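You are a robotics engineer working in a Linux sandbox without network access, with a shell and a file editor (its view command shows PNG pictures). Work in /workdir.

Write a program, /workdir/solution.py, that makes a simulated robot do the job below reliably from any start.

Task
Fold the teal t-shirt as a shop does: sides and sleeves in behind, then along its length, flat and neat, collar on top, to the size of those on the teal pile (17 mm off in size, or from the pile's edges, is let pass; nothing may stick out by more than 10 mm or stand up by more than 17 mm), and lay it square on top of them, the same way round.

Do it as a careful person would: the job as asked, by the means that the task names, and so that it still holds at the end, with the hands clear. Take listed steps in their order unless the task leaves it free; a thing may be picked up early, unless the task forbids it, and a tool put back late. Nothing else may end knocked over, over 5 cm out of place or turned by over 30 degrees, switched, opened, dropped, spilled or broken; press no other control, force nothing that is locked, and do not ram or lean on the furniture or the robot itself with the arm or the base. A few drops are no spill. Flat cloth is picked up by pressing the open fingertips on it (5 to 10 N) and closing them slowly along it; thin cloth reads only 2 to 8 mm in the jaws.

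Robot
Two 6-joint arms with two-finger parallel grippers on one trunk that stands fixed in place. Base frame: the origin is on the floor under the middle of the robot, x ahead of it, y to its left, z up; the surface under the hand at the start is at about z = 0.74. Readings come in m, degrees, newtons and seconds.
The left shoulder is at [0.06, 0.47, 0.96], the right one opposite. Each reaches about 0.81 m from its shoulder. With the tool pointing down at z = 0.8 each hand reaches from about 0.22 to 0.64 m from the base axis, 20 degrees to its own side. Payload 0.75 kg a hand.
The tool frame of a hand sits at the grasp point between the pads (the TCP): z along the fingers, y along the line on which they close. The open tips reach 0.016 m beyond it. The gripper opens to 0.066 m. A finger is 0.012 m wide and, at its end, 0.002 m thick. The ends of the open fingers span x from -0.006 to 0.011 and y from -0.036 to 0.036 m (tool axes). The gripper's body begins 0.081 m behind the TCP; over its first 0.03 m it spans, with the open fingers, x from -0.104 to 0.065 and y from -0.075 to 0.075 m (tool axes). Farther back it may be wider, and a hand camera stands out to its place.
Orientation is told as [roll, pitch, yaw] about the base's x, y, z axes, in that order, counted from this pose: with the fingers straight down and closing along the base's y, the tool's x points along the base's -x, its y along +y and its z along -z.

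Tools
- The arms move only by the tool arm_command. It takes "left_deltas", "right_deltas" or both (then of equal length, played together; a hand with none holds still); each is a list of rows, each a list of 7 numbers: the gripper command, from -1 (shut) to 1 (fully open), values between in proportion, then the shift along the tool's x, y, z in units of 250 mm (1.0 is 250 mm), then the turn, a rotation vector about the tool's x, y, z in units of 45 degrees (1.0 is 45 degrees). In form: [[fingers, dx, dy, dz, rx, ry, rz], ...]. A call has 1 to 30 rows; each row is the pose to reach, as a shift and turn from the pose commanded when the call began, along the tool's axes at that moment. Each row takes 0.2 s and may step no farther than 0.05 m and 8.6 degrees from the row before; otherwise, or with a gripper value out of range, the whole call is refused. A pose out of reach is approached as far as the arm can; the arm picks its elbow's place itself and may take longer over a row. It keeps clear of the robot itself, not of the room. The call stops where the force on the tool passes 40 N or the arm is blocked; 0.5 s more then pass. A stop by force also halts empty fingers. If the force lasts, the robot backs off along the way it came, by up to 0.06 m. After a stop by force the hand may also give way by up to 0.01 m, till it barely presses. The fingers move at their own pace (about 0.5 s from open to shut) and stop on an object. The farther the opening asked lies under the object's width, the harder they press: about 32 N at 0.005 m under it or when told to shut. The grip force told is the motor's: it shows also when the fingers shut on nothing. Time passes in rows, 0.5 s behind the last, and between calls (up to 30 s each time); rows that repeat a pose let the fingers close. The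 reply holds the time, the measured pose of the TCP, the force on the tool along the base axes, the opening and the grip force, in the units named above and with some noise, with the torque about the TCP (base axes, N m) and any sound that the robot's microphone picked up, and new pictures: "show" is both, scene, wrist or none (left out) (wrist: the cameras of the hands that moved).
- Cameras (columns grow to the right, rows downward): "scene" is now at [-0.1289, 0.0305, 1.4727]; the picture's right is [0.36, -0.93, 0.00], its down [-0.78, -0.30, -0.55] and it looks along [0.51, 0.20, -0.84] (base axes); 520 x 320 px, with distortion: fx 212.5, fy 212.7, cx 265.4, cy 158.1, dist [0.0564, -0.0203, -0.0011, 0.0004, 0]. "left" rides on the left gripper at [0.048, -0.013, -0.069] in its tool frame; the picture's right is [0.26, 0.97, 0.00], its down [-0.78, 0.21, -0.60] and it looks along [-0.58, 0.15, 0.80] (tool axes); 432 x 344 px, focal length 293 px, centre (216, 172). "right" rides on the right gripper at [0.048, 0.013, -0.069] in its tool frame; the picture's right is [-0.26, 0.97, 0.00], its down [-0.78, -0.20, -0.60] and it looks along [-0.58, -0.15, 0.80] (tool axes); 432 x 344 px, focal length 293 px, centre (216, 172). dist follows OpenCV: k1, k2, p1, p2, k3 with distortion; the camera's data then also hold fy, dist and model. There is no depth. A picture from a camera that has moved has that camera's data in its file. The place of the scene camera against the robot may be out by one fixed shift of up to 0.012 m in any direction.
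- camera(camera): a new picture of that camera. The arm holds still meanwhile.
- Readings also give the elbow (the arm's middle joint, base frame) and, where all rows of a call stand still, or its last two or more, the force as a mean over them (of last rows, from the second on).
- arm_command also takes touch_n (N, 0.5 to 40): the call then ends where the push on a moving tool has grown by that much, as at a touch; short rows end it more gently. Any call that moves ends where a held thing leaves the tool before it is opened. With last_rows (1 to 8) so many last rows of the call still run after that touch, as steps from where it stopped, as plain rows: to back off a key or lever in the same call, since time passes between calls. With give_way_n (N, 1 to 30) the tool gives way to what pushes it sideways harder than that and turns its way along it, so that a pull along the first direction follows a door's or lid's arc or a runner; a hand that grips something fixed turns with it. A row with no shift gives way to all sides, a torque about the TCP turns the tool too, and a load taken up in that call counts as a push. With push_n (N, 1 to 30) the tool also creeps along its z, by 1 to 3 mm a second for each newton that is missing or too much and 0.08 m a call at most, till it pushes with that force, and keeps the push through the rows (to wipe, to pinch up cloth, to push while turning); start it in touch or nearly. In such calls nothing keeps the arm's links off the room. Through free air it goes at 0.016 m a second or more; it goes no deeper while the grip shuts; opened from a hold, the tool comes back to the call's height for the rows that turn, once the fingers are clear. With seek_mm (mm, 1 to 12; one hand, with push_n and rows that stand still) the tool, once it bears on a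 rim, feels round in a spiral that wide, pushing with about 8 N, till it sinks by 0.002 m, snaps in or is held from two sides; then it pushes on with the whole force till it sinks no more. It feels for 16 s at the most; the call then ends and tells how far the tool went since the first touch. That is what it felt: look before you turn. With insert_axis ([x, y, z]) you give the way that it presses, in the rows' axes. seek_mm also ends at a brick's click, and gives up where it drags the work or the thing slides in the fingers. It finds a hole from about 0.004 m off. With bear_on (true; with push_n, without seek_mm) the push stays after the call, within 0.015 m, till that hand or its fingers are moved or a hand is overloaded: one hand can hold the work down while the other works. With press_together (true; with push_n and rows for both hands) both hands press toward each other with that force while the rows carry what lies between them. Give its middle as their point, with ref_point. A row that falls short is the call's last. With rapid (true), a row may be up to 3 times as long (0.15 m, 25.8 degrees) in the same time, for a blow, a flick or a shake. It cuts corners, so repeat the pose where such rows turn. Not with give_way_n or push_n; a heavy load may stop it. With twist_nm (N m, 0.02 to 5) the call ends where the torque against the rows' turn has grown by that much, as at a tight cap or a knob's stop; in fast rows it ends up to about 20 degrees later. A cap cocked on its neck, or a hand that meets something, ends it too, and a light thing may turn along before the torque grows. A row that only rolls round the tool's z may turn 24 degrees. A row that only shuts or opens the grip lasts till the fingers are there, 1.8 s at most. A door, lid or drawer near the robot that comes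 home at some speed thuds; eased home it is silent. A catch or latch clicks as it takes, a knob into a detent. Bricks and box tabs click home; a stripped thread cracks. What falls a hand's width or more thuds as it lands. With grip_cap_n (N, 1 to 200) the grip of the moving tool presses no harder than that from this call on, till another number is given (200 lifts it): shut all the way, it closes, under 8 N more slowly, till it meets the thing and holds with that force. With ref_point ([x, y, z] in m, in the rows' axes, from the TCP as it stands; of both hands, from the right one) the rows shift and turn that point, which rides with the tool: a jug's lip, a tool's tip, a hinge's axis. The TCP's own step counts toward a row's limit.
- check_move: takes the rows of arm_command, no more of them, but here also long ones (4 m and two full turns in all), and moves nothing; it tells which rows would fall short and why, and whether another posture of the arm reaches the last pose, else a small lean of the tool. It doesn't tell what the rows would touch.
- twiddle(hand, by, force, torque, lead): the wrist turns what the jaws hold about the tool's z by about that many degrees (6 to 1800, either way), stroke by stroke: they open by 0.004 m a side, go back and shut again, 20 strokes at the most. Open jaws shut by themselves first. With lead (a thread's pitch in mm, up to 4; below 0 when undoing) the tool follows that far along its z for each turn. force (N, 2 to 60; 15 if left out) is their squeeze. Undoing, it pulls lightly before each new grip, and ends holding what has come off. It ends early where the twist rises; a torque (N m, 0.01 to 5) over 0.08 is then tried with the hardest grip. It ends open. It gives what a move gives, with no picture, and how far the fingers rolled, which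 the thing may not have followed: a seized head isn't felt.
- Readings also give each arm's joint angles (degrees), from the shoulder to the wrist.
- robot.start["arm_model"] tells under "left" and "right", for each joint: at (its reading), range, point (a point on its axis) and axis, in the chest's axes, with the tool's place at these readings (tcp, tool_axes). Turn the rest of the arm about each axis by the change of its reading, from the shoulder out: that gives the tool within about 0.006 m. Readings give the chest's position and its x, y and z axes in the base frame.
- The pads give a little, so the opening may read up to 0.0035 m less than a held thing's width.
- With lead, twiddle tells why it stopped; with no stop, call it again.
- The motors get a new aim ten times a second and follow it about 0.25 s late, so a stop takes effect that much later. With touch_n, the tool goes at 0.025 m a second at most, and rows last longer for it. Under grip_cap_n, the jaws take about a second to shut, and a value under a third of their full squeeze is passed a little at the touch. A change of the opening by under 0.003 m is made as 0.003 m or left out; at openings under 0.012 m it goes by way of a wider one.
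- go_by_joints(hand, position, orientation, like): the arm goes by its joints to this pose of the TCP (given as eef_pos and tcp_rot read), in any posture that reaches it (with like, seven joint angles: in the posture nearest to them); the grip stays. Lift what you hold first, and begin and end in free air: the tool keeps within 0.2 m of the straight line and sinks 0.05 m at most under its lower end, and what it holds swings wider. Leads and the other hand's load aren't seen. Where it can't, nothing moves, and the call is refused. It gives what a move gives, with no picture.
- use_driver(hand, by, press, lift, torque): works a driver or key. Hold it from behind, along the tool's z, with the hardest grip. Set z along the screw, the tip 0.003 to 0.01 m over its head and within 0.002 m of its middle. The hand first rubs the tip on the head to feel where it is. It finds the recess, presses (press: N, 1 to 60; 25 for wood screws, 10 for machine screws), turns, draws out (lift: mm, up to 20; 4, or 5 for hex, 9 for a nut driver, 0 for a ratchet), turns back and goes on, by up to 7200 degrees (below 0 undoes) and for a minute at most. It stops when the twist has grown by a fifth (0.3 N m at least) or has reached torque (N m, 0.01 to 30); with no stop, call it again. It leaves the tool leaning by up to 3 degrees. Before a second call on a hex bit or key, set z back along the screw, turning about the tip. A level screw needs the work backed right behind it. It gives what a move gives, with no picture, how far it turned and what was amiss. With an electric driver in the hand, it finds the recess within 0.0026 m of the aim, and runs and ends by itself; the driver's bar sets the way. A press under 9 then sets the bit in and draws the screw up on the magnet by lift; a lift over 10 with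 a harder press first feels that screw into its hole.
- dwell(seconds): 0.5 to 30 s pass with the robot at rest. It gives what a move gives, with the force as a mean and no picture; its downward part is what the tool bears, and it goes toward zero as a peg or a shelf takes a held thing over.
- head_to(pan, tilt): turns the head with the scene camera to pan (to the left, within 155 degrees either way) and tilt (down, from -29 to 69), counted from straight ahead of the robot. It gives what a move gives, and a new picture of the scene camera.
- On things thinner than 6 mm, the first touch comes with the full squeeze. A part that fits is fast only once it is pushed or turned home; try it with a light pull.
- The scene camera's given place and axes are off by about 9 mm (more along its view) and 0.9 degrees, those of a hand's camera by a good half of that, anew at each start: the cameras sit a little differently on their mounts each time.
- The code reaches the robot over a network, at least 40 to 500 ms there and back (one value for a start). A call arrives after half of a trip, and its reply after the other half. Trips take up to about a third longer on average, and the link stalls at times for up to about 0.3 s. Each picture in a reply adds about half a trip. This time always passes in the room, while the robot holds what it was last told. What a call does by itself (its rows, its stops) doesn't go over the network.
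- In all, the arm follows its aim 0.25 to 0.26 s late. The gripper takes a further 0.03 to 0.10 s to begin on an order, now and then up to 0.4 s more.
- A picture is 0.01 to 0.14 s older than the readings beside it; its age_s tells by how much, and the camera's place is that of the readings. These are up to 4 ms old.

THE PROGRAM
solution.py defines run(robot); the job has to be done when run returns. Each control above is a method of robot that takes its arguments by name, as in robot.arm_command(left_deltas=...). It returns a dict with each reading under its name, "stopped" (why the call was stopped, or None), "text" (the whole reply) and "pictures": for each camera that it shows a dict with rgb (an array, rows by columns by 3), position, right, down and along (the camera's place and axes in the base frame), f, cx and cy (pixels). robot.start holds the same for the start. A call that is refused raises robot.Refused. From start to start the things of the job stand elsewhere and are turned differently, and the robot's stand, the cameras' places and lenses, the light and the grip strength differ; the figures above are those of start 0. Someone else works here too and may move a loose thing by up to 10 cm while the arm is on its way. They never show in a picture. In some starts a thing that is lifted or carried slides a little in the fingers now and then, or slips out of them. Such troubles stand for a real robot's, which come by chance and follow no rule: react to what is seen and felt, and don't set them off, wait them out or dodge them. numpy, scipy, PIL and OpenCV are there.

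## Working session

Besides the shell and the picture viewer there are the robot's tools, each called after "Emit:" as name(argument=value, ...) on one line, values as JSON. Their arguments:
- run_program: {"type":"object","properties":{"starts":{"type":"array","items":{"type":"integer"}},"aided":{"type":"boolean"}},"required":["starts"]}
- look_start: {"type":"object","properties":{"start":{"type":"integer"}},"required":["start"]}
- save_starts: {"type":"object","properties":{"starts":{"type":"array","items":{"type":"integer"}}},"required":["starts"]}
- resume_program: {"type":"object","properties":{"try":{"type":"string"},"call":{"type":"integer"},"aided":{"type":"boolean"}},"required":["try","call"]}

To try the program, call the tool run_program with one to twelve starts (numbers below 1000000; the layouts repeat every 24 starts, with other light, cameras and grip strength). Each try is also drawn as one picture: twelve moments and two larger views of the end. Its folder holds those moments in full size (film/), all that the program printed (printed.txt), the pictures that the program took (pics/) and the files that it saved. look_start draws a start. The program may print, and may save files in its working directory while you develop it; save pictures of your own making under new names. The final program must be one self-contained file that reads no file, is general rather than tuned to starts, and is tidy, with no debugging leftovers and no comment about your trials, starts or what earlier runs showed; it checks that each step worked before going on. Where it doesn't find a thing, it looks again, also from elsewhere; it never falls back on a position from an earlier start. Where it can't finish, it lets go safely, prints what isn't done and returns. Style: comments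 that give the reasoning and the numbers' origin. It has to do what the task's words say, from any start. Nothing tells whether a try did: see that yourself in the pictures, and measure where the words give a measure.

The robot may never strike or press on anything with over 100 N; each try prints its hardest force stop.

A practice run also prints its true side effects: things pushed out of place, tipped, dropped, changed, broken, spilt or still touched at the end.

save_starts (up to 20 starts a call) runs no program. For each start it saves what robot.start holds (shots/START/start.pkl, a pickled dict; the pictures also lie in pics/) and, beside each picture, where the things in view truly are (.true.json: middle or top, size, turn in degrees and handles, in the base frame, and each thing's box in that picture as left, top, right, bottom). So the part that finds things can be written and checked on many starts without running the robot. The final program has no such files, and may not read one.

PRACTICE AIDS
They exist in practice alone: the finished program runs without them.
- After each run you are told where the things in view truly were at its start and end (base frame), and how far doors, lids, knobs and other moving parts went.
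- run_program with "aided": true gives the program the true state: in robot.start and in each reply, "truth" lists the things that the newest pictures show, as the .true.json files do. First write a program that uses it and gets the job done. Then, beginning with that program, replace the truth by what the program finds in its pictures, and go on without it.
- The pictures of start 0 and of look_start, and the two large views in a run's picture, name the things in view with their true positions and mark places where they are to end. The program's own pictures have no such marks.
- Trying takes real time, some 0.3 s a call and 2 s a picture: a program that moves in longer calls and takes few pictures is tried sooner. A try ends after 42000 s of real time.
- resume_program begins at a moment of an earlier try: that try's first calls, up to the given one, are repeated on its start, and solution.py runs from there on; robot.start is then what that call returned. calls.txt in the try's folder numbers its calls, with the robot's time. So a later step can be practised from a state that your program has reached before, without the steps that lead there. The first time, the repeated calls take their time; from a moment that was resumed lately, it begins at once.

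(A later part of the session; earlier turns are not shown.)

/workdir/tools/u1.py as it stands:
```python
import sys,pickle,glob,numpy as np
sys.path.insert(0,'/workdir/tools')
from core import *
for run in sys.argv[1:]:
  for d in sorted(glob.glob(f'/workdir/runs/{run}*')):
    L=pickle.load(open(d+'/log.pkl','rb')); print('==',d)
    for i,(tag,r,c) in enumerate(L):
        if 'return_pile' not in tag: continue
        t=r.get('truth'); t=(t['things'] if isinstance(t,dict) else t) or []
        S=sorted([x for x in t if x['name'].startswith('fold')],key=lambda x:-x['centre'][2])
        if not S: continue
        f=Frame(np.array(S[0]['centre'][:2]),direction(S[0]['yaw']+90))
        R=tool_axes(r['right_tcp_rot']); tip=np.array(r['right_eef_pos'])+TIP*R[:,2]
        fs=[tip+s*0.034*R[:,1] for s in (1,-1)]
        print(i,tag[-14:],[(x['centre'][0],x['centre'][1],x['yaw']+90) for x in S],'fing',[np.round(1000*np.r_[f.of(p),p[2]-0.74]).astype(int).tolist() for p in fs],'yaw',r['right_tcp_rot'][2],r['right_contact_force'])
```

```bash
cd /workdir; sed -n 288,520p src/c_job.py
```

```text
    def corner_close_up(self, hand, corner):
        """The corner as the hand's own camera sees it, or None."""
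        window = 0.05 if corner.shape == 'rounded' else 0.035
        patches = self.view(hand).patches(grid_round(corner.place, 0.07, 0.001), corner.height)
        if corner.shape == 'rounded':
            # The pile may stand close by: only the patch that the corner belongs to counts.
            inside = tuple(corner.place - 0.03 * corner.outward)
            patches = sorted(patches, key=lambda p: cv2.pointPolygonTest(p.astype(np.float32), inside, True))[-1:]
        near = [p[np.linalg.norm(p - corner.place, axis=1) < window] for p in patches]
        if not any(len(p) for p in near):
            return None
        near = np.concatenate(near)
        if corner.shape == 'rounded':
            sides = [direction(heading(corner.outward) + turn) for turn in (-45, 45)]
            found = sum((near @ side).max() * side for side in sides)
        else:
            # A rolled-up cuff ends bluntly: take the middle of that end.
            found = farthest(near, corner.outward, 0.008 if corner.shape == 'rolled' else 0.002)
        return found if np.linalg.norm(found - corner.place) < window - 0.004 else None

    def body_frame(self, outline):
        """The frame of the crosswise shirt, by its far side seam, with the origin at the collar; and its length."""
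        hem = farthest(outline, direction(-45))
        point, normal = edge(outline, AHEAD, hem + [0, 0.11], 0.09)
        frame = Frame(point - HALF_BODY * normal, -left_of(normal))
        ends = frame.of(outline)[:, 0]
        return frame.moved(ends.min()), np.ptp(ends)

    def near_fold_frame(self):
        """The crosswise shirt's outline, and a frame in the middle of its near fold that points to the hem."""
        outline = self.shirt()
        point, normal = edge(outline, -AHEAD, (outline.min(0) + outline.max(0)) / 2, 0.18)
        return outline, Frame(point, left_of(normal))

    def rectangle(self, along, reach, height=0.006):
        """The folded shirt's frame, length and width; along is roughly its long direction."""
        outline = self.shirt(height)
        (left, left_normal), (right, right_normal) = (edge(outline, side * left_of(along), outline.mean(0), reach)
                                                      for side in (1, -1))
        frame = Frame((left + right) / 2, -left_of(unit(left_normal - right_normal)))
        ends = frame.of(outline)[:, 0]
        return frame.moved((ends.min() + ends.max()) / 2), np.ptp(ends), (left - right) @ frame.across

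    def half_folded(self):
        """Whether the shirt lies flat on its face, with a straight fold near the robot and the far sleeve out."""
        outline = self.shirt()
        frame, length = self.body_frame(outline)
        cuff = frame.of(farthest(outline, unit(frame.across - 0.35 * frame.along)))
        fold = frame.rim(outline, -1, np.arange(0.02, 0.41, 0.02))
        neckline = outline[np.linalg.norm(outline - frame.origin, axis=1) < 0.045]
        # On the flat shirt the cuff lies 0.11 m from the collar's tips and 0.245 m from the middle,
        # and the neckline dips by 11 mm; a collar that is folded over shows no dip.
        return (abs(length - SHIRT_LENGTH) < 0.02 and np.linalg.norm(cuff - (0.11, 0.245)) < 0.045
                and depths(outline, neckline).max(initial=0.0) > 0.0045
                and 0.03 < fold.min() and fold.max() < 0.115 and fold[-8:].mean() > NEAR_FOLD[1] - 0.028
                and printed_area(self.view('scene'), outline, 0.005) < 0.001)

    def strip(self):
        """The frame of the shirt with both sides folded in, from the collar toward the hem."""
        frame, length, _ = self.rectangle(direction(-90), 0.17)
        if abs(length - SHIRT_LENGTH) > 0.04 or np.ptp(frame.of(self.shirt())[:, 1]) > STRIP[0] + 0.06:
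            raise Trouble('the sides do not lie folded in')
        return frame.moved(-length / 2)

    def strip_astray(self):
        """The left arm meets the robot's body when it reaches for the hem at less than x = 0.28."""
        return farthest(self.shirt(), direction(-135))[0] < 0.3 or not self.strip().near(CROSSWISE, 0.06, 8)

    def packet(self, along):
        """The frame (toward the crease) and the length of the folded shirt while it lies face down."""
        frame, length, width = self.rectangle(along, 0.08, 0.015)
        if abs(length - PILE_LENGTH) > 0.045 or abs(width - PILE_WIDTH) > 0.045:
            raise Trouble('the shirt does not lie folded')
        return frame, length

    def from_above(self, height):
        """The frame and the outline of the pile's top shirt, as the right hand sees them from straight above."""
        for aside in 0, 0.02, -0.02:
            view = self.look_down(self.pile.moved(0, aside, -90), PILE_HEIGHT)
            self.stand_back(hands=('right',))
            grid = grid_round(self.pile.origin, 0.18, 0.001)
            for frame, outline in folded_shirts(view, grid, height, self.pile.along):
                if frame.near(self.pile, 0.08, 20):
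                    return frame, outline
        raise Trouble('the pile has no neat shirt on top')

    # ---- handling

    def close_on(self, station, push):
        """Presses the open fingertips down and closes them; a hair's shift in each row keeps it to its 0.2 s."""
        closing = [{h: Pose(p.tip + 0.0006 * (i % 2 == 0) * p.axes[:, 0], p.axes, share * p.gap)
                    for h, p in station.items()} for i, share in enumerate((0.6, 0.2, 0, 0, 0))]
        if not self.arms.move(*[station] * 5, *closing, push_n=push, show='both'):
            # Cloth that buckles between the fingers may be taken for a slip, which ends the call.
            self.arms.move(*[{h: self.arms.aim[h] for h in station}] * 3, push_n=6, show='both')

    def pinch(self, corners, hover=0.035, via=()):
        """Pinches corners off the table, {hand: Corner}, and tells where they lay; a hand that misses aims anew."""
        arms = self.arms
        corners, places = dict(corners), {}
        self.way = []

        def grip_axes(hand, place):
            """The wrist leans outward, so that the outer finger bears on the table; each try leans anew."""
            corner = corners[hand]
            roll = corner.roll + (0, 4, -3, 7)[tried]
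            return pressing(hand, over(place, 0.002), corner.yaw, corner.pitch, corner.outer, roll)

        def above(height):
            return {h: Pose(over(c.place + c.inset, height), grip_axes(h, c.place + c.inset), OPEN)
                    for h, c in corners.items()}
        for tried in range(4):
            if not arms.move(*(() if tried else via), above(hover + 0.04), above(hover + 0.007), show='wrist'):
                raise Trouble('a corner cannot be reached')
            for hand, corner in corners.items():
                places[hand] = self.corner_close_up(hand, corner)
                if places[hand] is None:
                    raise Trouble('a corner is not where it was seen')
                corners[hand] = corner._replace(place=places[hand])
            # The soft joints trail their aim by millimetres: take that out on the way down, twice.
            for height in 0.024, 0.011:
                station = {}
                for hand, corner in corners.items():
                    aim = over(corner.place + corner.inset, height) - self.trail(hand)
                    axes = grip_axes(hand, aim[:2])
                    # Pressing goes on along the fingers, by about 8 mm.
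                    station[hand] = Pose(aim - np.append(0.008 * axes[:2, 2], 0), axes, corner.opening)
                if not arms.move(station):
                    raise Trouble('a corner cannot be reached')
            self.close_on(station, min(6 + tried, 8))
            for hand, corner in list(corners.items()):
                if not arms.holds(hand) or arms.gap(hand) < 0.0008:
                    corners[hand] = corner._replace(inset=corner.inset - 0.005 * corner.outer)
                elif arms.gap(hand) > corner.thickest and tried < 2:
                    corners[hand] = corner._replace(inset=corner.inset + 0.004 * corner.outer)
                else:
                    del corners[hand]
            if not corners:
                return places
            # Opening wide on the table would drag the cloth along.
            arms.move(*({h: Pose(arms.aim[h].tip + rise * UP, arms.aim[h].axes, 0.013) for h in corners}
                        for rise in (0.01, 0.04)))
        raise Trouble('the cloth does not come into the fingers')

    def carry(self, *stations, **options):
        """Moves with cloth in the hands and checks that it is still there."""
        self.way += [{h: self.arms.aim[h] for h in stations[0]}, *stations]
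        done = self.arms.move(*stations, **options)
        if not all(self.arms.holds(hand) for hand in stations[0]):
            raise Trouble('the cloth slipped out of the fingers')
        if not done:
            raise Trouble('a move was cut short')

    def trail(self, hand):
        """How far the soft joints now trail their aim; a tenth is left, so as not to overshoot."""
        return 0.9 * (self.arms.tip(hand) - self.arms.aim[hand].tip)

    def against_trail(self, station):
        return {h: reaching(h, p.tip - self.trail(h), p.axes, gap=p.gap) for h, p in station.items()}

    def let_go(self, **sweeps):
        """Opens a little, brushes each hand's pinched end flat by its sweep, and stands back."""
        self.way = []
        held = dict(self.arms.aim)

        def off(share, rise, gap=None, aside=0.0):
            shifts = {h: np.append(sweeps.get(h, np.zeros(2)) * share + [0, aside * SIDE[h]], rise) for h in held}
            return {h: reaching(h, p.tip + shifts[h], p.axes, gap=gap) for h, p in held.items()}
        self.stand_back(off(0, 0.001, 0.012), off(0.5, 0.002, 0.025), off(1, 0.004), off(1, 0.07),
                        off(1, 0.14, aside=0.06))

    def glide(self, stations, push, step):
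        """Presses the fingertips down where they stand, and slides them through the stations."""
        return self.arms.move(*[stations[0]] * 8, *stations, stations[-1], step=step, push_n=push, show='both')

    def press(self, stations, push, step):
        """Glides through the stations; the hands come and go 5 cm over the pile with the shirt on it."""
        high = max(0.09, TABLE + 0.15 - min(pose.tip[2] for pose in stations[0].values()))
        if self.arms.move(raised(stations[0], high), stations[0]):
            self.glide(stations, push, step)
        last = {hand: self.arms.aim[hand] for hand in stations[0]}
        self.stand_back(raised(last, 0.03), raised(last, high), hands=tuple(last))

    def slide(self, start, goal, height, push, hands=HANDS, skew=0, part=0.012):
        """Presses shut fingers on a thing and slides it from one frame to another.

        Two hands stand side by side, askew by this angle. They lean apart to clear each other, so
        pressing brings their tips together; parting them by as much keeps cloth taut.
        """
        pair = len(hands) - 1
        stations = []
        for share in np.linspace(0, 1, 6):
            frame, half = start.toward(goal, share).moved(0, 0, skew), 0.065 + part * min(1, 2.5 * share)
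            stations.append({h: reaching(h, over(frame.at(0, pair * SIDE[h] * half), height),
                                         pitched(heading(frame.along)), 18 * pair, 0.0) for h in hands})
        self.press(stations, push, 0.03)

    def drag_pile(self, goal):
        """Pressed on with 10 N, the pile's loose shirts slide as one."""
        self.slide(self.pile, goal, PILE_HEIGHT + 0.012, 10, ('right',))
        self.find_pile(goal)

    def push_pile(self, stroke):
        """The fingertips come down well clear of the pile, push it, and leave by the way they came."""
        poses = [stroke.pusher(0, CLEAR), stroke.pusher(0, CLEAR / 2),
                 *map(stroke.pusher, np.linspace(0, stroke.length, 2 + int(stroke.length / 0.04)))]
        way = [{'right': reaching('right', pose.tip, pose.axes, gap=OPEN)} for pose in poses]
        done = self.arms.move(raised(way[0], 0.14), way[0])
        if stroke.side:
            done = done and self.glide(way, 3, 0.015)
        else:
            # Gliding away from the robot, the fingertips would dig into the table, so here they skim it.
            done = done and all(self.arms.move(self.against_trail(station), step=0.015) for station in way[1:])
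        way_out = way[-2::-1] if done else [{'right': self.arms.aim['right']}]
        self.stand_back(*(raised(station, 0.015) for station in way_out), raised(way_out[-1], 0.14), hands=('right',))
        self.find_pile(stroke.end())

    def put_down(self):
        """After a mishap: takes what is still held back the way it came, and lets go."""
        if self.way and any(self.arms.holds(hand) for hand in HANDS):
            reached = np.argmin([sum(np.linalg.norm(p.tip - self.arms.tip(h)) for h, p in station.items())
                                 for station in self.way])
            self.arms.move(*({h: reaching(h, p.tip + 0.02 * UP, p.axes) for h, p in station.items()}
                             for station in self.way[reached::-1]), step=0.035)
        self.let_go()

    def attempt(self, step, tries=3):
        """Does a step; after a mishap it puts the cloth down and begins the step again with a new look."""
        for left in reversed(range(tries)):
            try:
                self.track_pile()
                return step()
```

```bash
cd /workdir; sed -n 520,725p src/c_job.py
```

```text
                return step()
            except Trouble:
                self.put_down()
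                if not left:
                    raise

    # ---- from the heap to the first fold

    def make_room(self):
        """Slides the pile aside where it stands in the way of the hem, which will reach y = -0.22."""
        overlap = pile_corners(self.pile)[:, 1].max() + 0.22
        if overlap > 0:
            self.drag_pile(Frame(self.pile.origin - [0, overlap + 0.015], self.pile.along))

    def survey(self):
        self.calibrate()
        self.find_pile()
        self.home = self.pile
        self.make_room()

    def spread(self, widest=0.216):
        """Lifts what the hands have pinched, shakes it out and draws it onto the table.

        The hands part until the cloth holds them back, and it is told whether they got as far as widest
        to each side. Held by its cuffs, the shirt is taut at 0.216 m.
        """
        def apart(half, height, pitch=50, yaw=50, frame=Frame(np.array([0.458, 0.0]), AHEAD)):
            return {h: reaching(h, over(frame.at(0, SIDE[h] * half), height),
                                pitched(heading(frame.along) - SIDE[h] * yaw, pitch)) for h in HANDS}
        off = {h: Pose(self.arms.tip(h) + 0.09 * UP, self.arms.aim[h].axes) for h in HANDS}
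        self.carry(raised(off, 0), apart(widest - 0.08, 0.42))
        for half in np.linspace(widest - 0.06, widest, 4):
            self.carry(apart(half, 0.42), show='scene')
            # Held back by 10 mm, a soft arm pulls with 4 N.
            held_back = half - (self.arms.tip('left')[1] - self.arms.tip('right')[1]) / 2
            if held_back > 0.01:
                half -= held_back - 0.003
                break
        shakes = [apart(half - 0.01, 0.5), apart(half - 0.03, 0.36)] * 2
        self.carry(*shakes, apart(half - 0.01, 0.42), apart(half, 0.42), step=0.149, turn=25, rapid=True)
        self.carry(apart(half - 0.002, 0.33, 58, 35, SPREAD.moved(0.311)),
                   apart(half + 0.002, 0.055, 20, 50, SPREAD.moved(0.075)), apart(half + 0.003, 0.017, 15, 50, SPREAD))
        self.let_go()
        return held_back <= 0.01

    def open_hem(self):
        """The right and the left end of the spread shirt's hem; it covers 0.11 m2, and 0.08 if it lies double."""
        outline = self.shirt()
        right, left = farthest(outline, direction(-52)), farthest(outline, direction(28))
        if abs(np.linalg.norm(left - right) - 2 * HALF_BODY) > 0.035 or area(outline) < 0.095:
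            raise Trouble('the shirt did not come open')
        return right, left

    def pinch_sleeves(self):
        """Takes the heap by its outermost bits to the left and to the right, which are the sleeves."""
        heap = self.shirt(0.01)
        # The left one lies close beside the body, so that hand closes squarely across its tip.
        way = heading(max((ray for ray in heap - heap.mean(0) if abs(heading(ray) - 140) < 30), key=np.linalg.norm))
        corners = outermost(heap, 'pointed', left=way, right=-100)
        self.pinch({**corners, 'left': corners['left']._replace(yaw=way - 180)}, hover=0.06)

    def open_heap(self):
        self.attempt(self.pinch_sleeves)
        if not self.spread():
            raise Trouble('the hands held more than the sleeves')
        self.open_hem()

    def pinch_open_side(self):
        """Takes the right cuff and hem corner of the shirt that lies spread, hem away from the robot."""
        outline, (hem, other_end) = self.shirt(), self.open_hem()
        leftward = unit(other_end - hem)
        ahead = -left_of(leftward)
        # The sleeve points away from a place by the armpit.
        outward = unit(farthest(outline, -leftward) - (hem - 0.22 * ahead + 0.05 * leftward))
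        cuff = farthest(outline, outward)
        self.pinch({'left': Corner(cuff, outward, -0.003 * outward, outward, bearing('left', cuff), pitch=14, roll=7,
                                   opening=0.034, height=0.008, thickest=0.0045, shape='rolled'),
                    'right': Corner(hem, unit(ahead - leftward), 0.007 * leftward - 0.014 * ahead, -leftward, 20)},
                   via=[{'left': reaching('left', over((0.30, 0.0), 0.16), pitched(-60), 15),
                         'right': reaching('right', over((0.52, -0.2), 0.16), pitched(25), 15)}])
        self.carry({h: Pose(self.arms.tip(h) + 0.055 * UP, self.arms.aim[h].axes) for h in HANDS},
                   {'left': reaching('left', over((0.31, 0.03), 0.24), pitched(-66), 25),
                    'right': reaching('right', over((0.56, -0.14), 0.18), pitched(0), 25)}, step=0.045)

    def pinch_far_side(self):
        """Takes the far cuff and hem corner of the shirt that lies crosswise, collar to the left."""
        outline, frame = self.near_fold_frame()
        along, across, yaw = frame.along, frame.across, heading(frame.along)
        to_cuff, to_hem = unit(across - 0.35 * along), unit(across + along)
        cuff, hem = farthest(outline, to_cuff), farthest(outline[frame.of(outline)[:, 0] > 0.1], to_hem)
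        self.pinch({'left': Corner(cuff, to_cuff, -0.008 * to_cuff, to_cuff, yaw + 20, roll=3, opening=0.034,
                                   thickest=0.0045),
                    'right': Corner(hem, to_hem, -0.007 * across - 0.014 * along, across, yaw, roll=2)})

    def lay_crosswise(self):
        """Hangs the shirt by one side's cuff and hem corner and draws it across the table, toward the robot."""
        def hanging(x, y, height, lean, hem_lower, hem_ahead=0.0, span=0.285):
            half = math.sqrt(span ** 2 - hem_lower ** 2) / 2
            return {'left': reaching('left', over((x, y + half), height), pitched(-75), lean),
                    'right': reaching('right', over((x + hem_ahead, y - half), height - hem_lower), pitched(-60), lean)}
        # The cuff lies 83 mm farther out than the hem, so it hangs straight with the hem that much lower.
        self.carry(hanging(0.46, 0.01, 0.4, 25, 0.083, 0.03), hanging(0.5, 0.01, 0.52, 45, 0.083), step=0.045)
        # Tilted toward the collar, it lets shoulders that still lie over the back fall open. The lower
        # cuff hangs 0.49 m below the hand, and must not touch the table until it is farthest out.
        self.carry(hanging(0.5, 0.01, 0.51, 45, 0.04), hanging(0.695, 0.02, 0.505, 70, 0.04),
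                   hanging(0.7, 0.02, 0.46, 70, 0.04), step=0.042)
        self.carry(hanging(0.507, 0.015, 0.32, 25, 0.045, 0.025, 0.3), hanging(0.28, 0.01, 0.19, 0, 0.072, 0.025, 0.32),
                   step=0.04, show='scene')

    def fold_near_side(self):
        """Lays the side that still hangs from the hands over onto the shirt's back."""
        middle = (self.arms.tip('left') + self.arms.tip('right'))[:2] / 2
        point, normal = edge(self.shirt(), AHEAD, middle + [0.22, -0.06], 0.08)
        frame = Frame(point - HALF_BODY * normal, -left_of(normal))
        frame = frame.moved(frame.of(middle)[0])
        # The grips lie 20 mm inside the cloth's edges, and 0.315 m apart along the shirt.
        (fold, hem_fold), cuff, hem = NEAR_FOLD, 0.225, 0.142
        slant = (fold - hem_fold) / 0.22

        def sides(at_cuff, at_hem, lean=0):
            """Each hand's place is given across the shirt and over the table."""
            hem_at = np.maximum(frame.at(0.1575 - slant * (at_hem[0] + hem), at_hem[0]), (NEAREST, -np.inf))
            return {'left': reaching('left', over(frame.at(-0.1575, at_cuff[0]), at_cuff[1]), pitched(-90)),
                    'right': reaching('right', over(hem_at, at_hem[1]), leaned(pitched(-80), frame.across, lean))}
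        # The hem is first drawn out nearly flat: any slack in it would fold twice.
        self.carry(sides((-fold - 0.03, cuff - fold - 0.003), (-hem + 0.015, 0.04)),
                   sides((-fold - 0.015, cuff - fold), (-hem_fold - 0.005, hem - hem_fold + 0.012)),
                   sides((-fold + 0.04, 0.8 * (cuff - fold)), (-hem_fold + 0.025, hem - hem_fold), 7),
                   sides((cuff - 2 * fold, 0.016), (hem - 2 * hem_fold, 0.016), 16), step=0.03, show='both')
        self.let_go(left=0.012 * frame.across, right=0.018 * frame.across)

    def smooth(self, frame, length, goal=CROSSWISE):
        """Presses on both ends of the shirt, pulls its pleats out and brings it to where the hands reach all over."""
        # A pull off the middle would bend the shirt. At the collar, the bare back lies between the
        # neckline, 20 mm from the tips, and the folded sleeve, 55 mm from them.
        def pressed(frame, length):
            return {'left': Pose(over(frame.at(0.036, 0.01), 0.014), pitched(-50), 0.0),
                    'right': Pose(over(frame.at(length - 0.06, 0.012), 0.014), pitched(50), 0.0)}
        # The soft arms take up 25 mm of the pull.
        self.press([pressed(frame, length), pressed(goal, SHIRT_LENGTH + 0.025)], 6, 0.015)

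    def fold_first_side(self):
        """Lays the spread shirt crosswise on its face, with its near side folded in.

        A shirt that comes to lie badly is hung up anew by its far side, which also turns it over.
        """
        self.attempt(self.pinch_open_side, 2)
        for again in range(4):
            if again:
                self.attempt(self.pinch_far_side)
                self.carry({h: reaching(h, self.arms.tip(h) + [-0.03, 0, 0.12], self.arms.aim[h].axes) for h in HANDS})
            self.lay_crosswise()
            self.fold_near_side()
            self.smooth(*self.body_frame(self.shirt()))
            if self.half_folded():
                return
        raise Trouble('the shirt does not come to lie flat')

    # ---- the other folds

    def fold_far_side(self):
        """Folds the far side and its sleeve in, so that a strip as wide as the pile is left."""
        frame, length = self.body_frame(self.shirt())
        if not frame.near(CROSSWISE, 0.06, 8):
            self.smooth(frame, length)
        self.pinch_far_side()
        _, frame = self.near_fold_frame()
        along, across, yaw = frame.along, frame.across, heading(frame.along)
        (cuff_along, cuff), (hem_along, hem) = (frame.of(self.arms.tip(hand)) for hand in HANDS)
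        fold, hem_fold = STRIP
        cuff_end, hem_end = 2 * fold - cuff, 2 * hem_fold - hem
        # Where a fold runs aslant of the shirt, what is folded over it also shifts along the shirt.
        cuff_slant = (NEAR_FOLD[0] - NEAR_FOLD[1]) / 0.315
        hem_slant = cuff_slant + (fold - hem_fold - NEAR_FOLD[0] + NEAR_FOLD[1]) / 0.22

        def sides(at_cuff, at_hem, turn, lean):
            """Each hand's place is given across the shirt and over the table; leaning, the fingers lay it flat."""
            left = over(frame.at(cuff_along - cuff_slant * (cuff - at_cuff[0]), at_cuff[0]), at_cuff[1])
            right = over(frame.at(hem_along - hem_slant * (hem - at_hem[0]), at_hem[0]), at_hem[1])
            return {'left': reaching('left', left, leaned(pitched(yaw + turn), -across, min(lean, 12))),
                    'right': reaching('right', right, leaned(pitched(yaw + lean / 2), -across, lean))}
        self.carry(sides((cuff - 0.04, 0.055), (hem - 0.012, 0.035), 15, 0),
                   sides((hem_fold + 0.01, 0.11), (hem_fold + 0.005, 0.072), 0, 0),
                   sides((cuff_end + 0.07, 0.08), (hem_end + 0.035, 0.058), -5, 8), step=0.035)
        # The hands stop short and go on by what the strip is still too wide: a fold moves half as far as its edge.
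        # They stay over the layers below, so as not to drag them. The round folds bulge by 11 mm in all.
        rest, middle = 0.025, np.arange(-0.05, 0.07, 0.02)
        for _ in range(3):
            station = sides((cuff_end + rest, 0.022), (hem_end + rest, 0.022), -6, 16)
            self.carry(self.against_trail(station), step=0.03, show='both')
            outline = self.shirt(0.008)
            width = np.median(frame.rim(outline, 1, middle) + frame.rim(outline, -1, middle))
            excess = width - 0.011 - np.interp(0, (cuff_along, hem_along), STRIP)
            if excess < 0.003:
                break
            rest -= min(2 * excess, 0.04)
        self.let_go(left=-0.03 * unit(across + 0.3 * along), right=-0.02 * across)

    def fold_length(self):
        """Lays the hem half over the sleeves, so that they stay in when the shirt is turned over."""
        if self.strip_astray():
            self.smooth(self.strip(), SHIRT_LENGTH, CROSSWISE.moved(0, 0, 3))
        outline, strip = self.shirt(), self.strip()

        def near_edge(outline):
            """The frame of the strip's near edge at the sleeves, and the frame of its middle there."""
```

```bash
cd /workdir; cat src/z_dev.py; cat exp/u1.py; cat exp/p5.py; cat tools/pics.py; ls tools exp
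```

```text
# ======================= development harness (not part of the final program)
import inspect, pickle, time, os
LOGF = open('log.txt', 'w')
def say(*a): print(*[np.round(x, 4).tolist() if isinstance(x, np.ndarray) else x for x in a], file=LOGF, flush=True)
def things(r):
    t = r.get('truth'); return (t['things'] if isinstance(t, dict) else t) or []
def true_shirt(r):
    t = [x for x in things(r) if x['name'] == 'teal t-shirt']; return t[0] if t else None
def variant(batch):
    for k in range(100):
        try: os.close(os.open(f'/tmp/variant_{batch}_{k}', os.O_CREAT | os.O_EXCL)); return k
        except FileExistsError: pass
class Tap:
    def __init__(s, robot):
        s.r = robot; s.start = robot.start; s.Refused = robot.Refused; s.t0 = time.time(); s.log = [('start', dict(robot.start), None)]; s.notes = []
    def __getattr__(s, name):
        def call(**kw):
            f = inspect.currentframe().f_back; names = []; arms = None
            while f and f.f_code.co_name not in ('run', 'core_run'):
                if f.f_code.co_name == 'move': arms = f.f_locals.get('self'); rows = f.f_locals['rows']; last = f.f_locals['last']
                elif not f.f_code.co_name.startswith(('<', 'wrapped')): names.append(f.f_code.co_name)
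                f = f.f_back
            r = getattr(s.r, name)(**kw)
            hs = [h for h in HANDS if h + '_deltas' in kw]
            tag = '.'.join(names[::-1]) + ('!' if 'push_n' in kw else '') + ' ' + ('both' if len(hs) == 2 else hs[0] if hs else name)
            s.log.append((tag, dict(r), {h: tuple(rows[h][last]) for h in hs} if arms else None))
            say(f"[{len(s.log)-1}] {tag} t={r.get('time_s')} real={time.time()-s.t0:.0f}", r.get('stopped') or '', [l for l in r['text'].split('\n') if 'reach' in l or 'sound' in l] or '')
            for h in hs:
                R = tool_axes(r[h + '_tcp_rot']); tip = np.array(r[h + '_eef_pos']) + TIP * R[:, 2]
                m = min(slack(h, p.tip, p.axes) for p in rows[h][1:])
                say('    ', h, 'tip', tip, r[h + '_tcp_rot'], 'err', np.round(1000 * (tip - rows[h][last].tip)).astype(int), 'F', r[h + '_contact_force'], 'gap', r[h + '_finger_gap'], f'!!slack {m:.3f}' if m < -0.002 else '', f"!!j7 {r[h+'_joint angles'][6]}" if abs(r[h+'_joint angles'][6])>168 else '')
            t = true_shirt(r)
            if t: say('     shirt', t['own_corners'], t['neck'], t['top_z'])
            return r
        return call
    def save(s):
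        def small(p): return dict(p, rgb=cv2.imencode('.jpg', np.asarray(p['rgb'], np.uint8), [cv2.IMWRITE_JPEG_QUALITY, 96, cv2.IMWRITE_JPEG_SAMPLING_FACTOR, cv2.IMWRITE_JPEG_SAMPLING_FACTOR_444])[1])
        pickle.dump([(t, dict(r, pictures={k: small(p) for k, p in (r.get('pictures') or {}).items()}), c) for t, r, c in s.log], open('log.pkl', 'wb'))
def load_log(path):
    L = pickle.load(open(path, 'rb'))
    for _, r, _ in L:
        for p in (r.get('pictures') or {}).values():
            if np.ndim(p['rgb']) < 3: p['rgb'] = cv2.imdecode(p['rgb'], cv2.IMREAD_COLOR)
    return L

import glob
def resumed(robot,run):
    for d in glob.glob(f'/workdir/runs/{run}_start*'):
        if f"t={robot.start['time_s']} " not in open(d+'/log.txt').read(): continue
        for i,(t,r,c) in enumerate(load_log(d+'/log.pkl')):
            if r['time_s']==robot.start['time_s'] and np.allclose(r['left_eef_pos'],robot.start['left_eef_pos'],atol=0.0006) and np.allclose(r['right_eef_pos'],robot.start['right_eef_pos'],atol=0.0006):
                j=Job(robot); j.correction,p=pickle.load(open(d+'/state.pkl','rb')); j.pile=Frame(*p)
                pickle.dump((j.correction,tuple(j.pile)),open('state.pkl','wb'))
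                if c: j.arms.aim.update({h:Pose(*p) for h,p in c.items()})
                j.arms.reading=r
                return j,int(d.split('start')[-1]),t
def resumed_aside(robot,run):
    for d in glob.glob(f'/workdir/runs/{run}_start*'):
        T=open(d+'/log.txt').read(); k=T.find(f"t={robot.start['time_s']} ")
        if k<0 or 'stand_back' not in T[T.rfind('\n',0,k):k]: continue
        j=Job(robot); j.correction,p=pickle.load(open(d+'/state.pkl','rb')); j.home=Frame(*pickle.load(open(d+'/home.pkl','rb')))
        x,y,h=map(float,re.findall(r'> folded -> F\((.*?),(.*?),(.*?)\)',T[:k])[-1]); j.pile=Frame(np.array([x,y]),direction(h))
        pickle.dump((j.correction,tuple(j.pile)),open('state.pkl','wb'))
        j.arms.aim={h: Pose(np.array([0.3, 0.45 * SIDE[h], 1.12]), pitched(-20 * SIDE[h], 25), OPEN) for h in HANDS}
        j.stand_back()
        return j,int(d.split('start')[-1])
def tell(j,tag=''):
    r=j.arms.reading; T=true_shirt(r); p=[x for x in things(r) if x['name'].startswith('fold') and x['centre'][2]>0.785]
    if T and p:
        f=Frame(np.array(p[0]['centre'][:2]),direction(p[0]['yaw']+90)); c=np.array(T['corners'])
        say('TELL',tag,p[0]['centre'],p[0]['yaw'],np.round(1000*np.c_[f.of(c),c[:,2]-0.802]).astype(int).tolist(),T['top_z'])
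def slabs(j,tag):
    S=sorted([x for x in things(j.arms.reading) if x['name'].startswith('fold')],key=lambda x:-x['centre'][2])
    say('SLABS',tag,[(x['centre'][0],x['centre'][1],x['yaw']+90) for x in S])
def scan(j,place,height=0.02,back=True):
    axes = pitched(bearing('right', place) - 150, -37)
    camera = axes @ np.array([0.048, 0.013, -0.069 - TIP]); side=np.append(axes[:2,1],0)
    for k in (-1,1):
        st={'right': Pose(over(place, height + 0.33) - camera+0.04*k*side+0.03*np.append(unit(axes[:2,0]),0)*-1, axes, OPEN)}
        j.arms.move(st,st,st,show='wrist')
    if back: j.stand_back()
def _spy(name):
    f=getattr(Job,name)
    def wrapped(self,*a,**k):
        r=f(self,*a,**k); say('  >',name,*[x for x in a if isinstance(x,str)],*([a[1].place] if name=='corner_close_up' else []),'->',short(r)); return r
    setattr(Job,name,wrapped)
def short(r):
    if isinstance(r,Frame): return f"F({r.origin[0]:.3f},{r.origin[1]:.3f},{heading(r.along):.1f})"
    if isinstance(r,tuple): return ' '.join(short(x) for x in r)
    return str(np.round(r,4)) if isinstance(r,(float,np.ndarray)) else str(r)
for n in ('corner_close_up','rectangle','body_frame','folded','half_folded'): _spy(n)
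def _mishap(self,*a): Exception.__init__(self,*a); say('MISHAP',inspect.currentframe().f_back.f_code.co_name,*a)
Trouble.__init__=_mishap
def _after(name,g):
    f=getattr(Job,name)
    def wrapped(self,*a,**k):
        r=f(self,*a,**k); g(self); return r
    setattr(Job,name,wrapped)
def _keep(j): pickle.dump((j.correction,tuple(j.pile)),open('state.pkl','wb')); pickle.dump(tuple(j.home),open('home.pkl','wb')); say('HOME',short(j.home)); slabs(j,'start')
_after('survey',_keep)
_after('fetch_pile',lambda j:slabs(j,'fetched'))
_after('turn_onto_pile',lambda j:tell(j,'laid'))
_after('pat',lambda j:tell(j,'patted'))
_after('return_pile',lambda j:(slabs(j,'home'),tell(j,'end')))
def rep(j):
    T=true_shirt(j.arms.reading); f=inspect.currentframe().f_back.f_back
    if not T or f.f_code.co_name!='turn_onto_pile': return
    l,r=(j.arms.tip(h) for h in HANDS); m=(l+r)/2; f=Frame(m[:2],-left_of(unit((l-r)[:2])))
    say('REP',*[f"{nm} {np.round(1000*np.r_[f.of(p),p[2]-m[2]]).astype(int)}" for nm,p in zip(('h0','h1','c0','c1','neck'),T['own_corners']+[T['neck']])],'tilt',round(1000*(l-r)[2]),'span',round(1000*np.linalg.norm(l-r)),'head',round(heading(f.along),1))
_after('carry',rep); _after('pinch',rep)
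_way=way_home
def way_home(pile,home,most=4,margin=0.0,bound=np.inf):
    r=_way(pile,home,most,margin,bound)
    if not margin: say('PLAN',short(pile),round(r[0],3),[(s.side,round(s.length,3),round(s.bend*s.length),short(s.end())) for s in r[1]])
    return r
whole=run
def run(robot):
    t=Tap(robot)
    try: job(t)
    except Trouble as e: say('TROUBLE',e); print('TROUBLE',e)
    finally: t.save()
def held(j):
    T=true_shirt(j.arms.reading)
    if T:
        C=np.array(T['own_corners']+[T['neck']])
        say('HELD',*[(h[0],round(1000*j.arms.gap(h),1),np.round(1000*np.linalg.norm(C-j.arms.tip(h),axis=1)).astype(int).tolist()) for h in HANDS if j.arms.holds(h)],'span',round(1000*np.linalg.norm(j.arms.tip('left')-j.arms.tip('right'))))
_after('carry',held)
def job(robot):
    v=variant('u1'); say('variant',v%3)
    j=Job(robot); j.survey(); j.attempt(j.pinch_sleeves)
    ap=lambda half:{h: reaching(h, over((0.458,SIDE[h]*half),0.42),pitched(-SIDE[h]*50,50)) for h in HANDS}
    j.carry({h: Pose(j.arms.tip(h) + 0.09*UP, j.arms.aim[h].axes) for h in HANDS},ap(0.18),ap(0.216),show='scene')
    h=HANDS[v%2]
    j.arms.move({h:j.arms.aim[h]._replace(gap=0.04)},{h:j.arms.aim[h]._replace(gap=0.04)})
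    j.put_down()
    j.attempt(j.untangle,1)
    print('OPEN')
def _peek(f,h):
    def g(j): j.look_down(f,h); j.stand_back()
    return g
_after('fold_far_side',_peek(Frame(np.array([0.37,0.12]),direction(0)),0.0))
_after('stage',_peek(STAGE,0.02))
def job(robot):
    say('variant 0'); whole(robot)
# pics.py out cols scale run cam tagregex[:k] [starts]   -> montage of pictures in log.pkl; cam 'top' = rectified scene
import sys,pickle,re,glob,os,cv2,numpy as np
sys.path.insert(0,'/workdir/tools')
from mont import mont
from vw import topv
def load_log(path):
    L = pickle.load(open(path, 'rb'))
    for _, r, _ in L:
        for p in (r.get('pictures') or {}).values():
            if np.ndim(p['rgb']) < 3: p['rgb'] = cv2.imdecode(p['rgb'], cv2.IMREAD_COLOR)
    return L
out,cols,scale,run=sys.argv[1],int(sys.argv[2]),float(sys.argv[3]),sys.argv[4]
specs=sys.argv[5].split(',')
ds=sorted(glob.glob(f'/workdir/runs/{run}_start*'),key=lambda d:int(d.split('start')[-1]))
if len(sys.argv)>6: ds=[f'/workdir/runs/{run}_start{s}' for s in sys.argv[6].split(',')]
box=list(map(float,os.environ.get('BOX','0.18,0.72,-0.29,0.29').split(',')))
crop=os.environ.get('CROP')
ims=[];labs=[]
for d in ds:
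    try: L=load_log(d+'/log.pkl')
    except Exception as e: continue
    v=open(d+'/log.txt').readline().split()[1:2]
    for sp in specs:
        cam,tag,*k=sp.split(':')
        c={'top':'scene','s':'scene','l':'left','r':'right','tl':'left','tr':'right'}[cam]
        hits=[(t,r['pictures'][c]) for t,r,_ in L if re.search(tag,t) and c in (r.get('pictures') or {})]
        if k:
            try: hits=[hits[int(k[0])]]
            except IndexError: hits=[]
        if not hits and len(specs)>1 and ims: ims.append(np.zeros_like(ims[-1])); labs.append('')
        for t,p in hits:
            p=dict(p); p['rgb']=np.ascontiguousarray(p['rgb'][...,::-1])
            if cam[0]=='t': im=topv(p,float(os.environ.get('Z',0.745)),*box,res=0.002/scale)
            else:
                im=p['rgb']
                if crop: x0,y0,x1,y1=map(int,crop.split(',')); im=im[y0:y1,x0:x1]
                im=cv2.resize(im,None,fx=scale,fy=scale,interpolation=cv2.INTER_AREA if scale<1 else cv2.INTER_CUBIC)
            ims.append(im); labs.append(f"s{d.split('start')[-1]} v{''.join(v)} {t}")
mont(ims,cols,out,1.0,labs)
exp:
c1.py
c2.py
e1.py
e2.py
e3.py
e4.py
e5.py
e6.py
e7.py
e8.py
e9.py
f1.py
f2.py
f3.py
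f4.py
g1.py
g2.py
h1.py
h2.py
h3.py
h4.py
k1.py
k2.py
k3.py
lib0.py
lib1.py
lib2.py
m1.py
n1.py
n2.py
n3.py
n4.py
n5.py
p1.py
p2.py
p3.py
p4.py
p5.py
p6.py
p7.py
p8.py
params.txt
q1.py
q2.py
q3.py
q4.py
q5.py
r1.py
r2.py
s1.py
t1.py
t2.py
t3.py
u1.py
v1.py
w1.py

tools:
a1.py
b1.py
b2.py
b3.py
c1.py
c2.py
c3.py
c4.py
c5.py
c6.py
core.py
crop.py
cuffs.py
d1.py
d2.py
d3.py
d4.py
d5.py
d6.py
dry.py
dry2.py
dry3.py
dry4.py
dry5.py
dry6.py
dry7.py
dry8.py
lg.sh
lint.py
mc.py
miss.py
mont.py
pics.py
pilefit.py
pinches.py
seq.py
snaps.py
stereo.py
t1.py
t2.py
t3.py
t4.py
t5.py
t6.py
t7.py
t8.py
t9.py
top.py
u1.py
u2.py
u3.py
u4.py
v1.py
vw.py
w1.py
w2.py
x1.py
x2.py
x3.py
x4.py
x5.py
y1.py
y2.py
y3.py
y4.py
y5.py
y6.py
y7.py
z1.py
z2.py
z3.py
z4.py
z5.py
z6.py
z7.py
zoom.py
```

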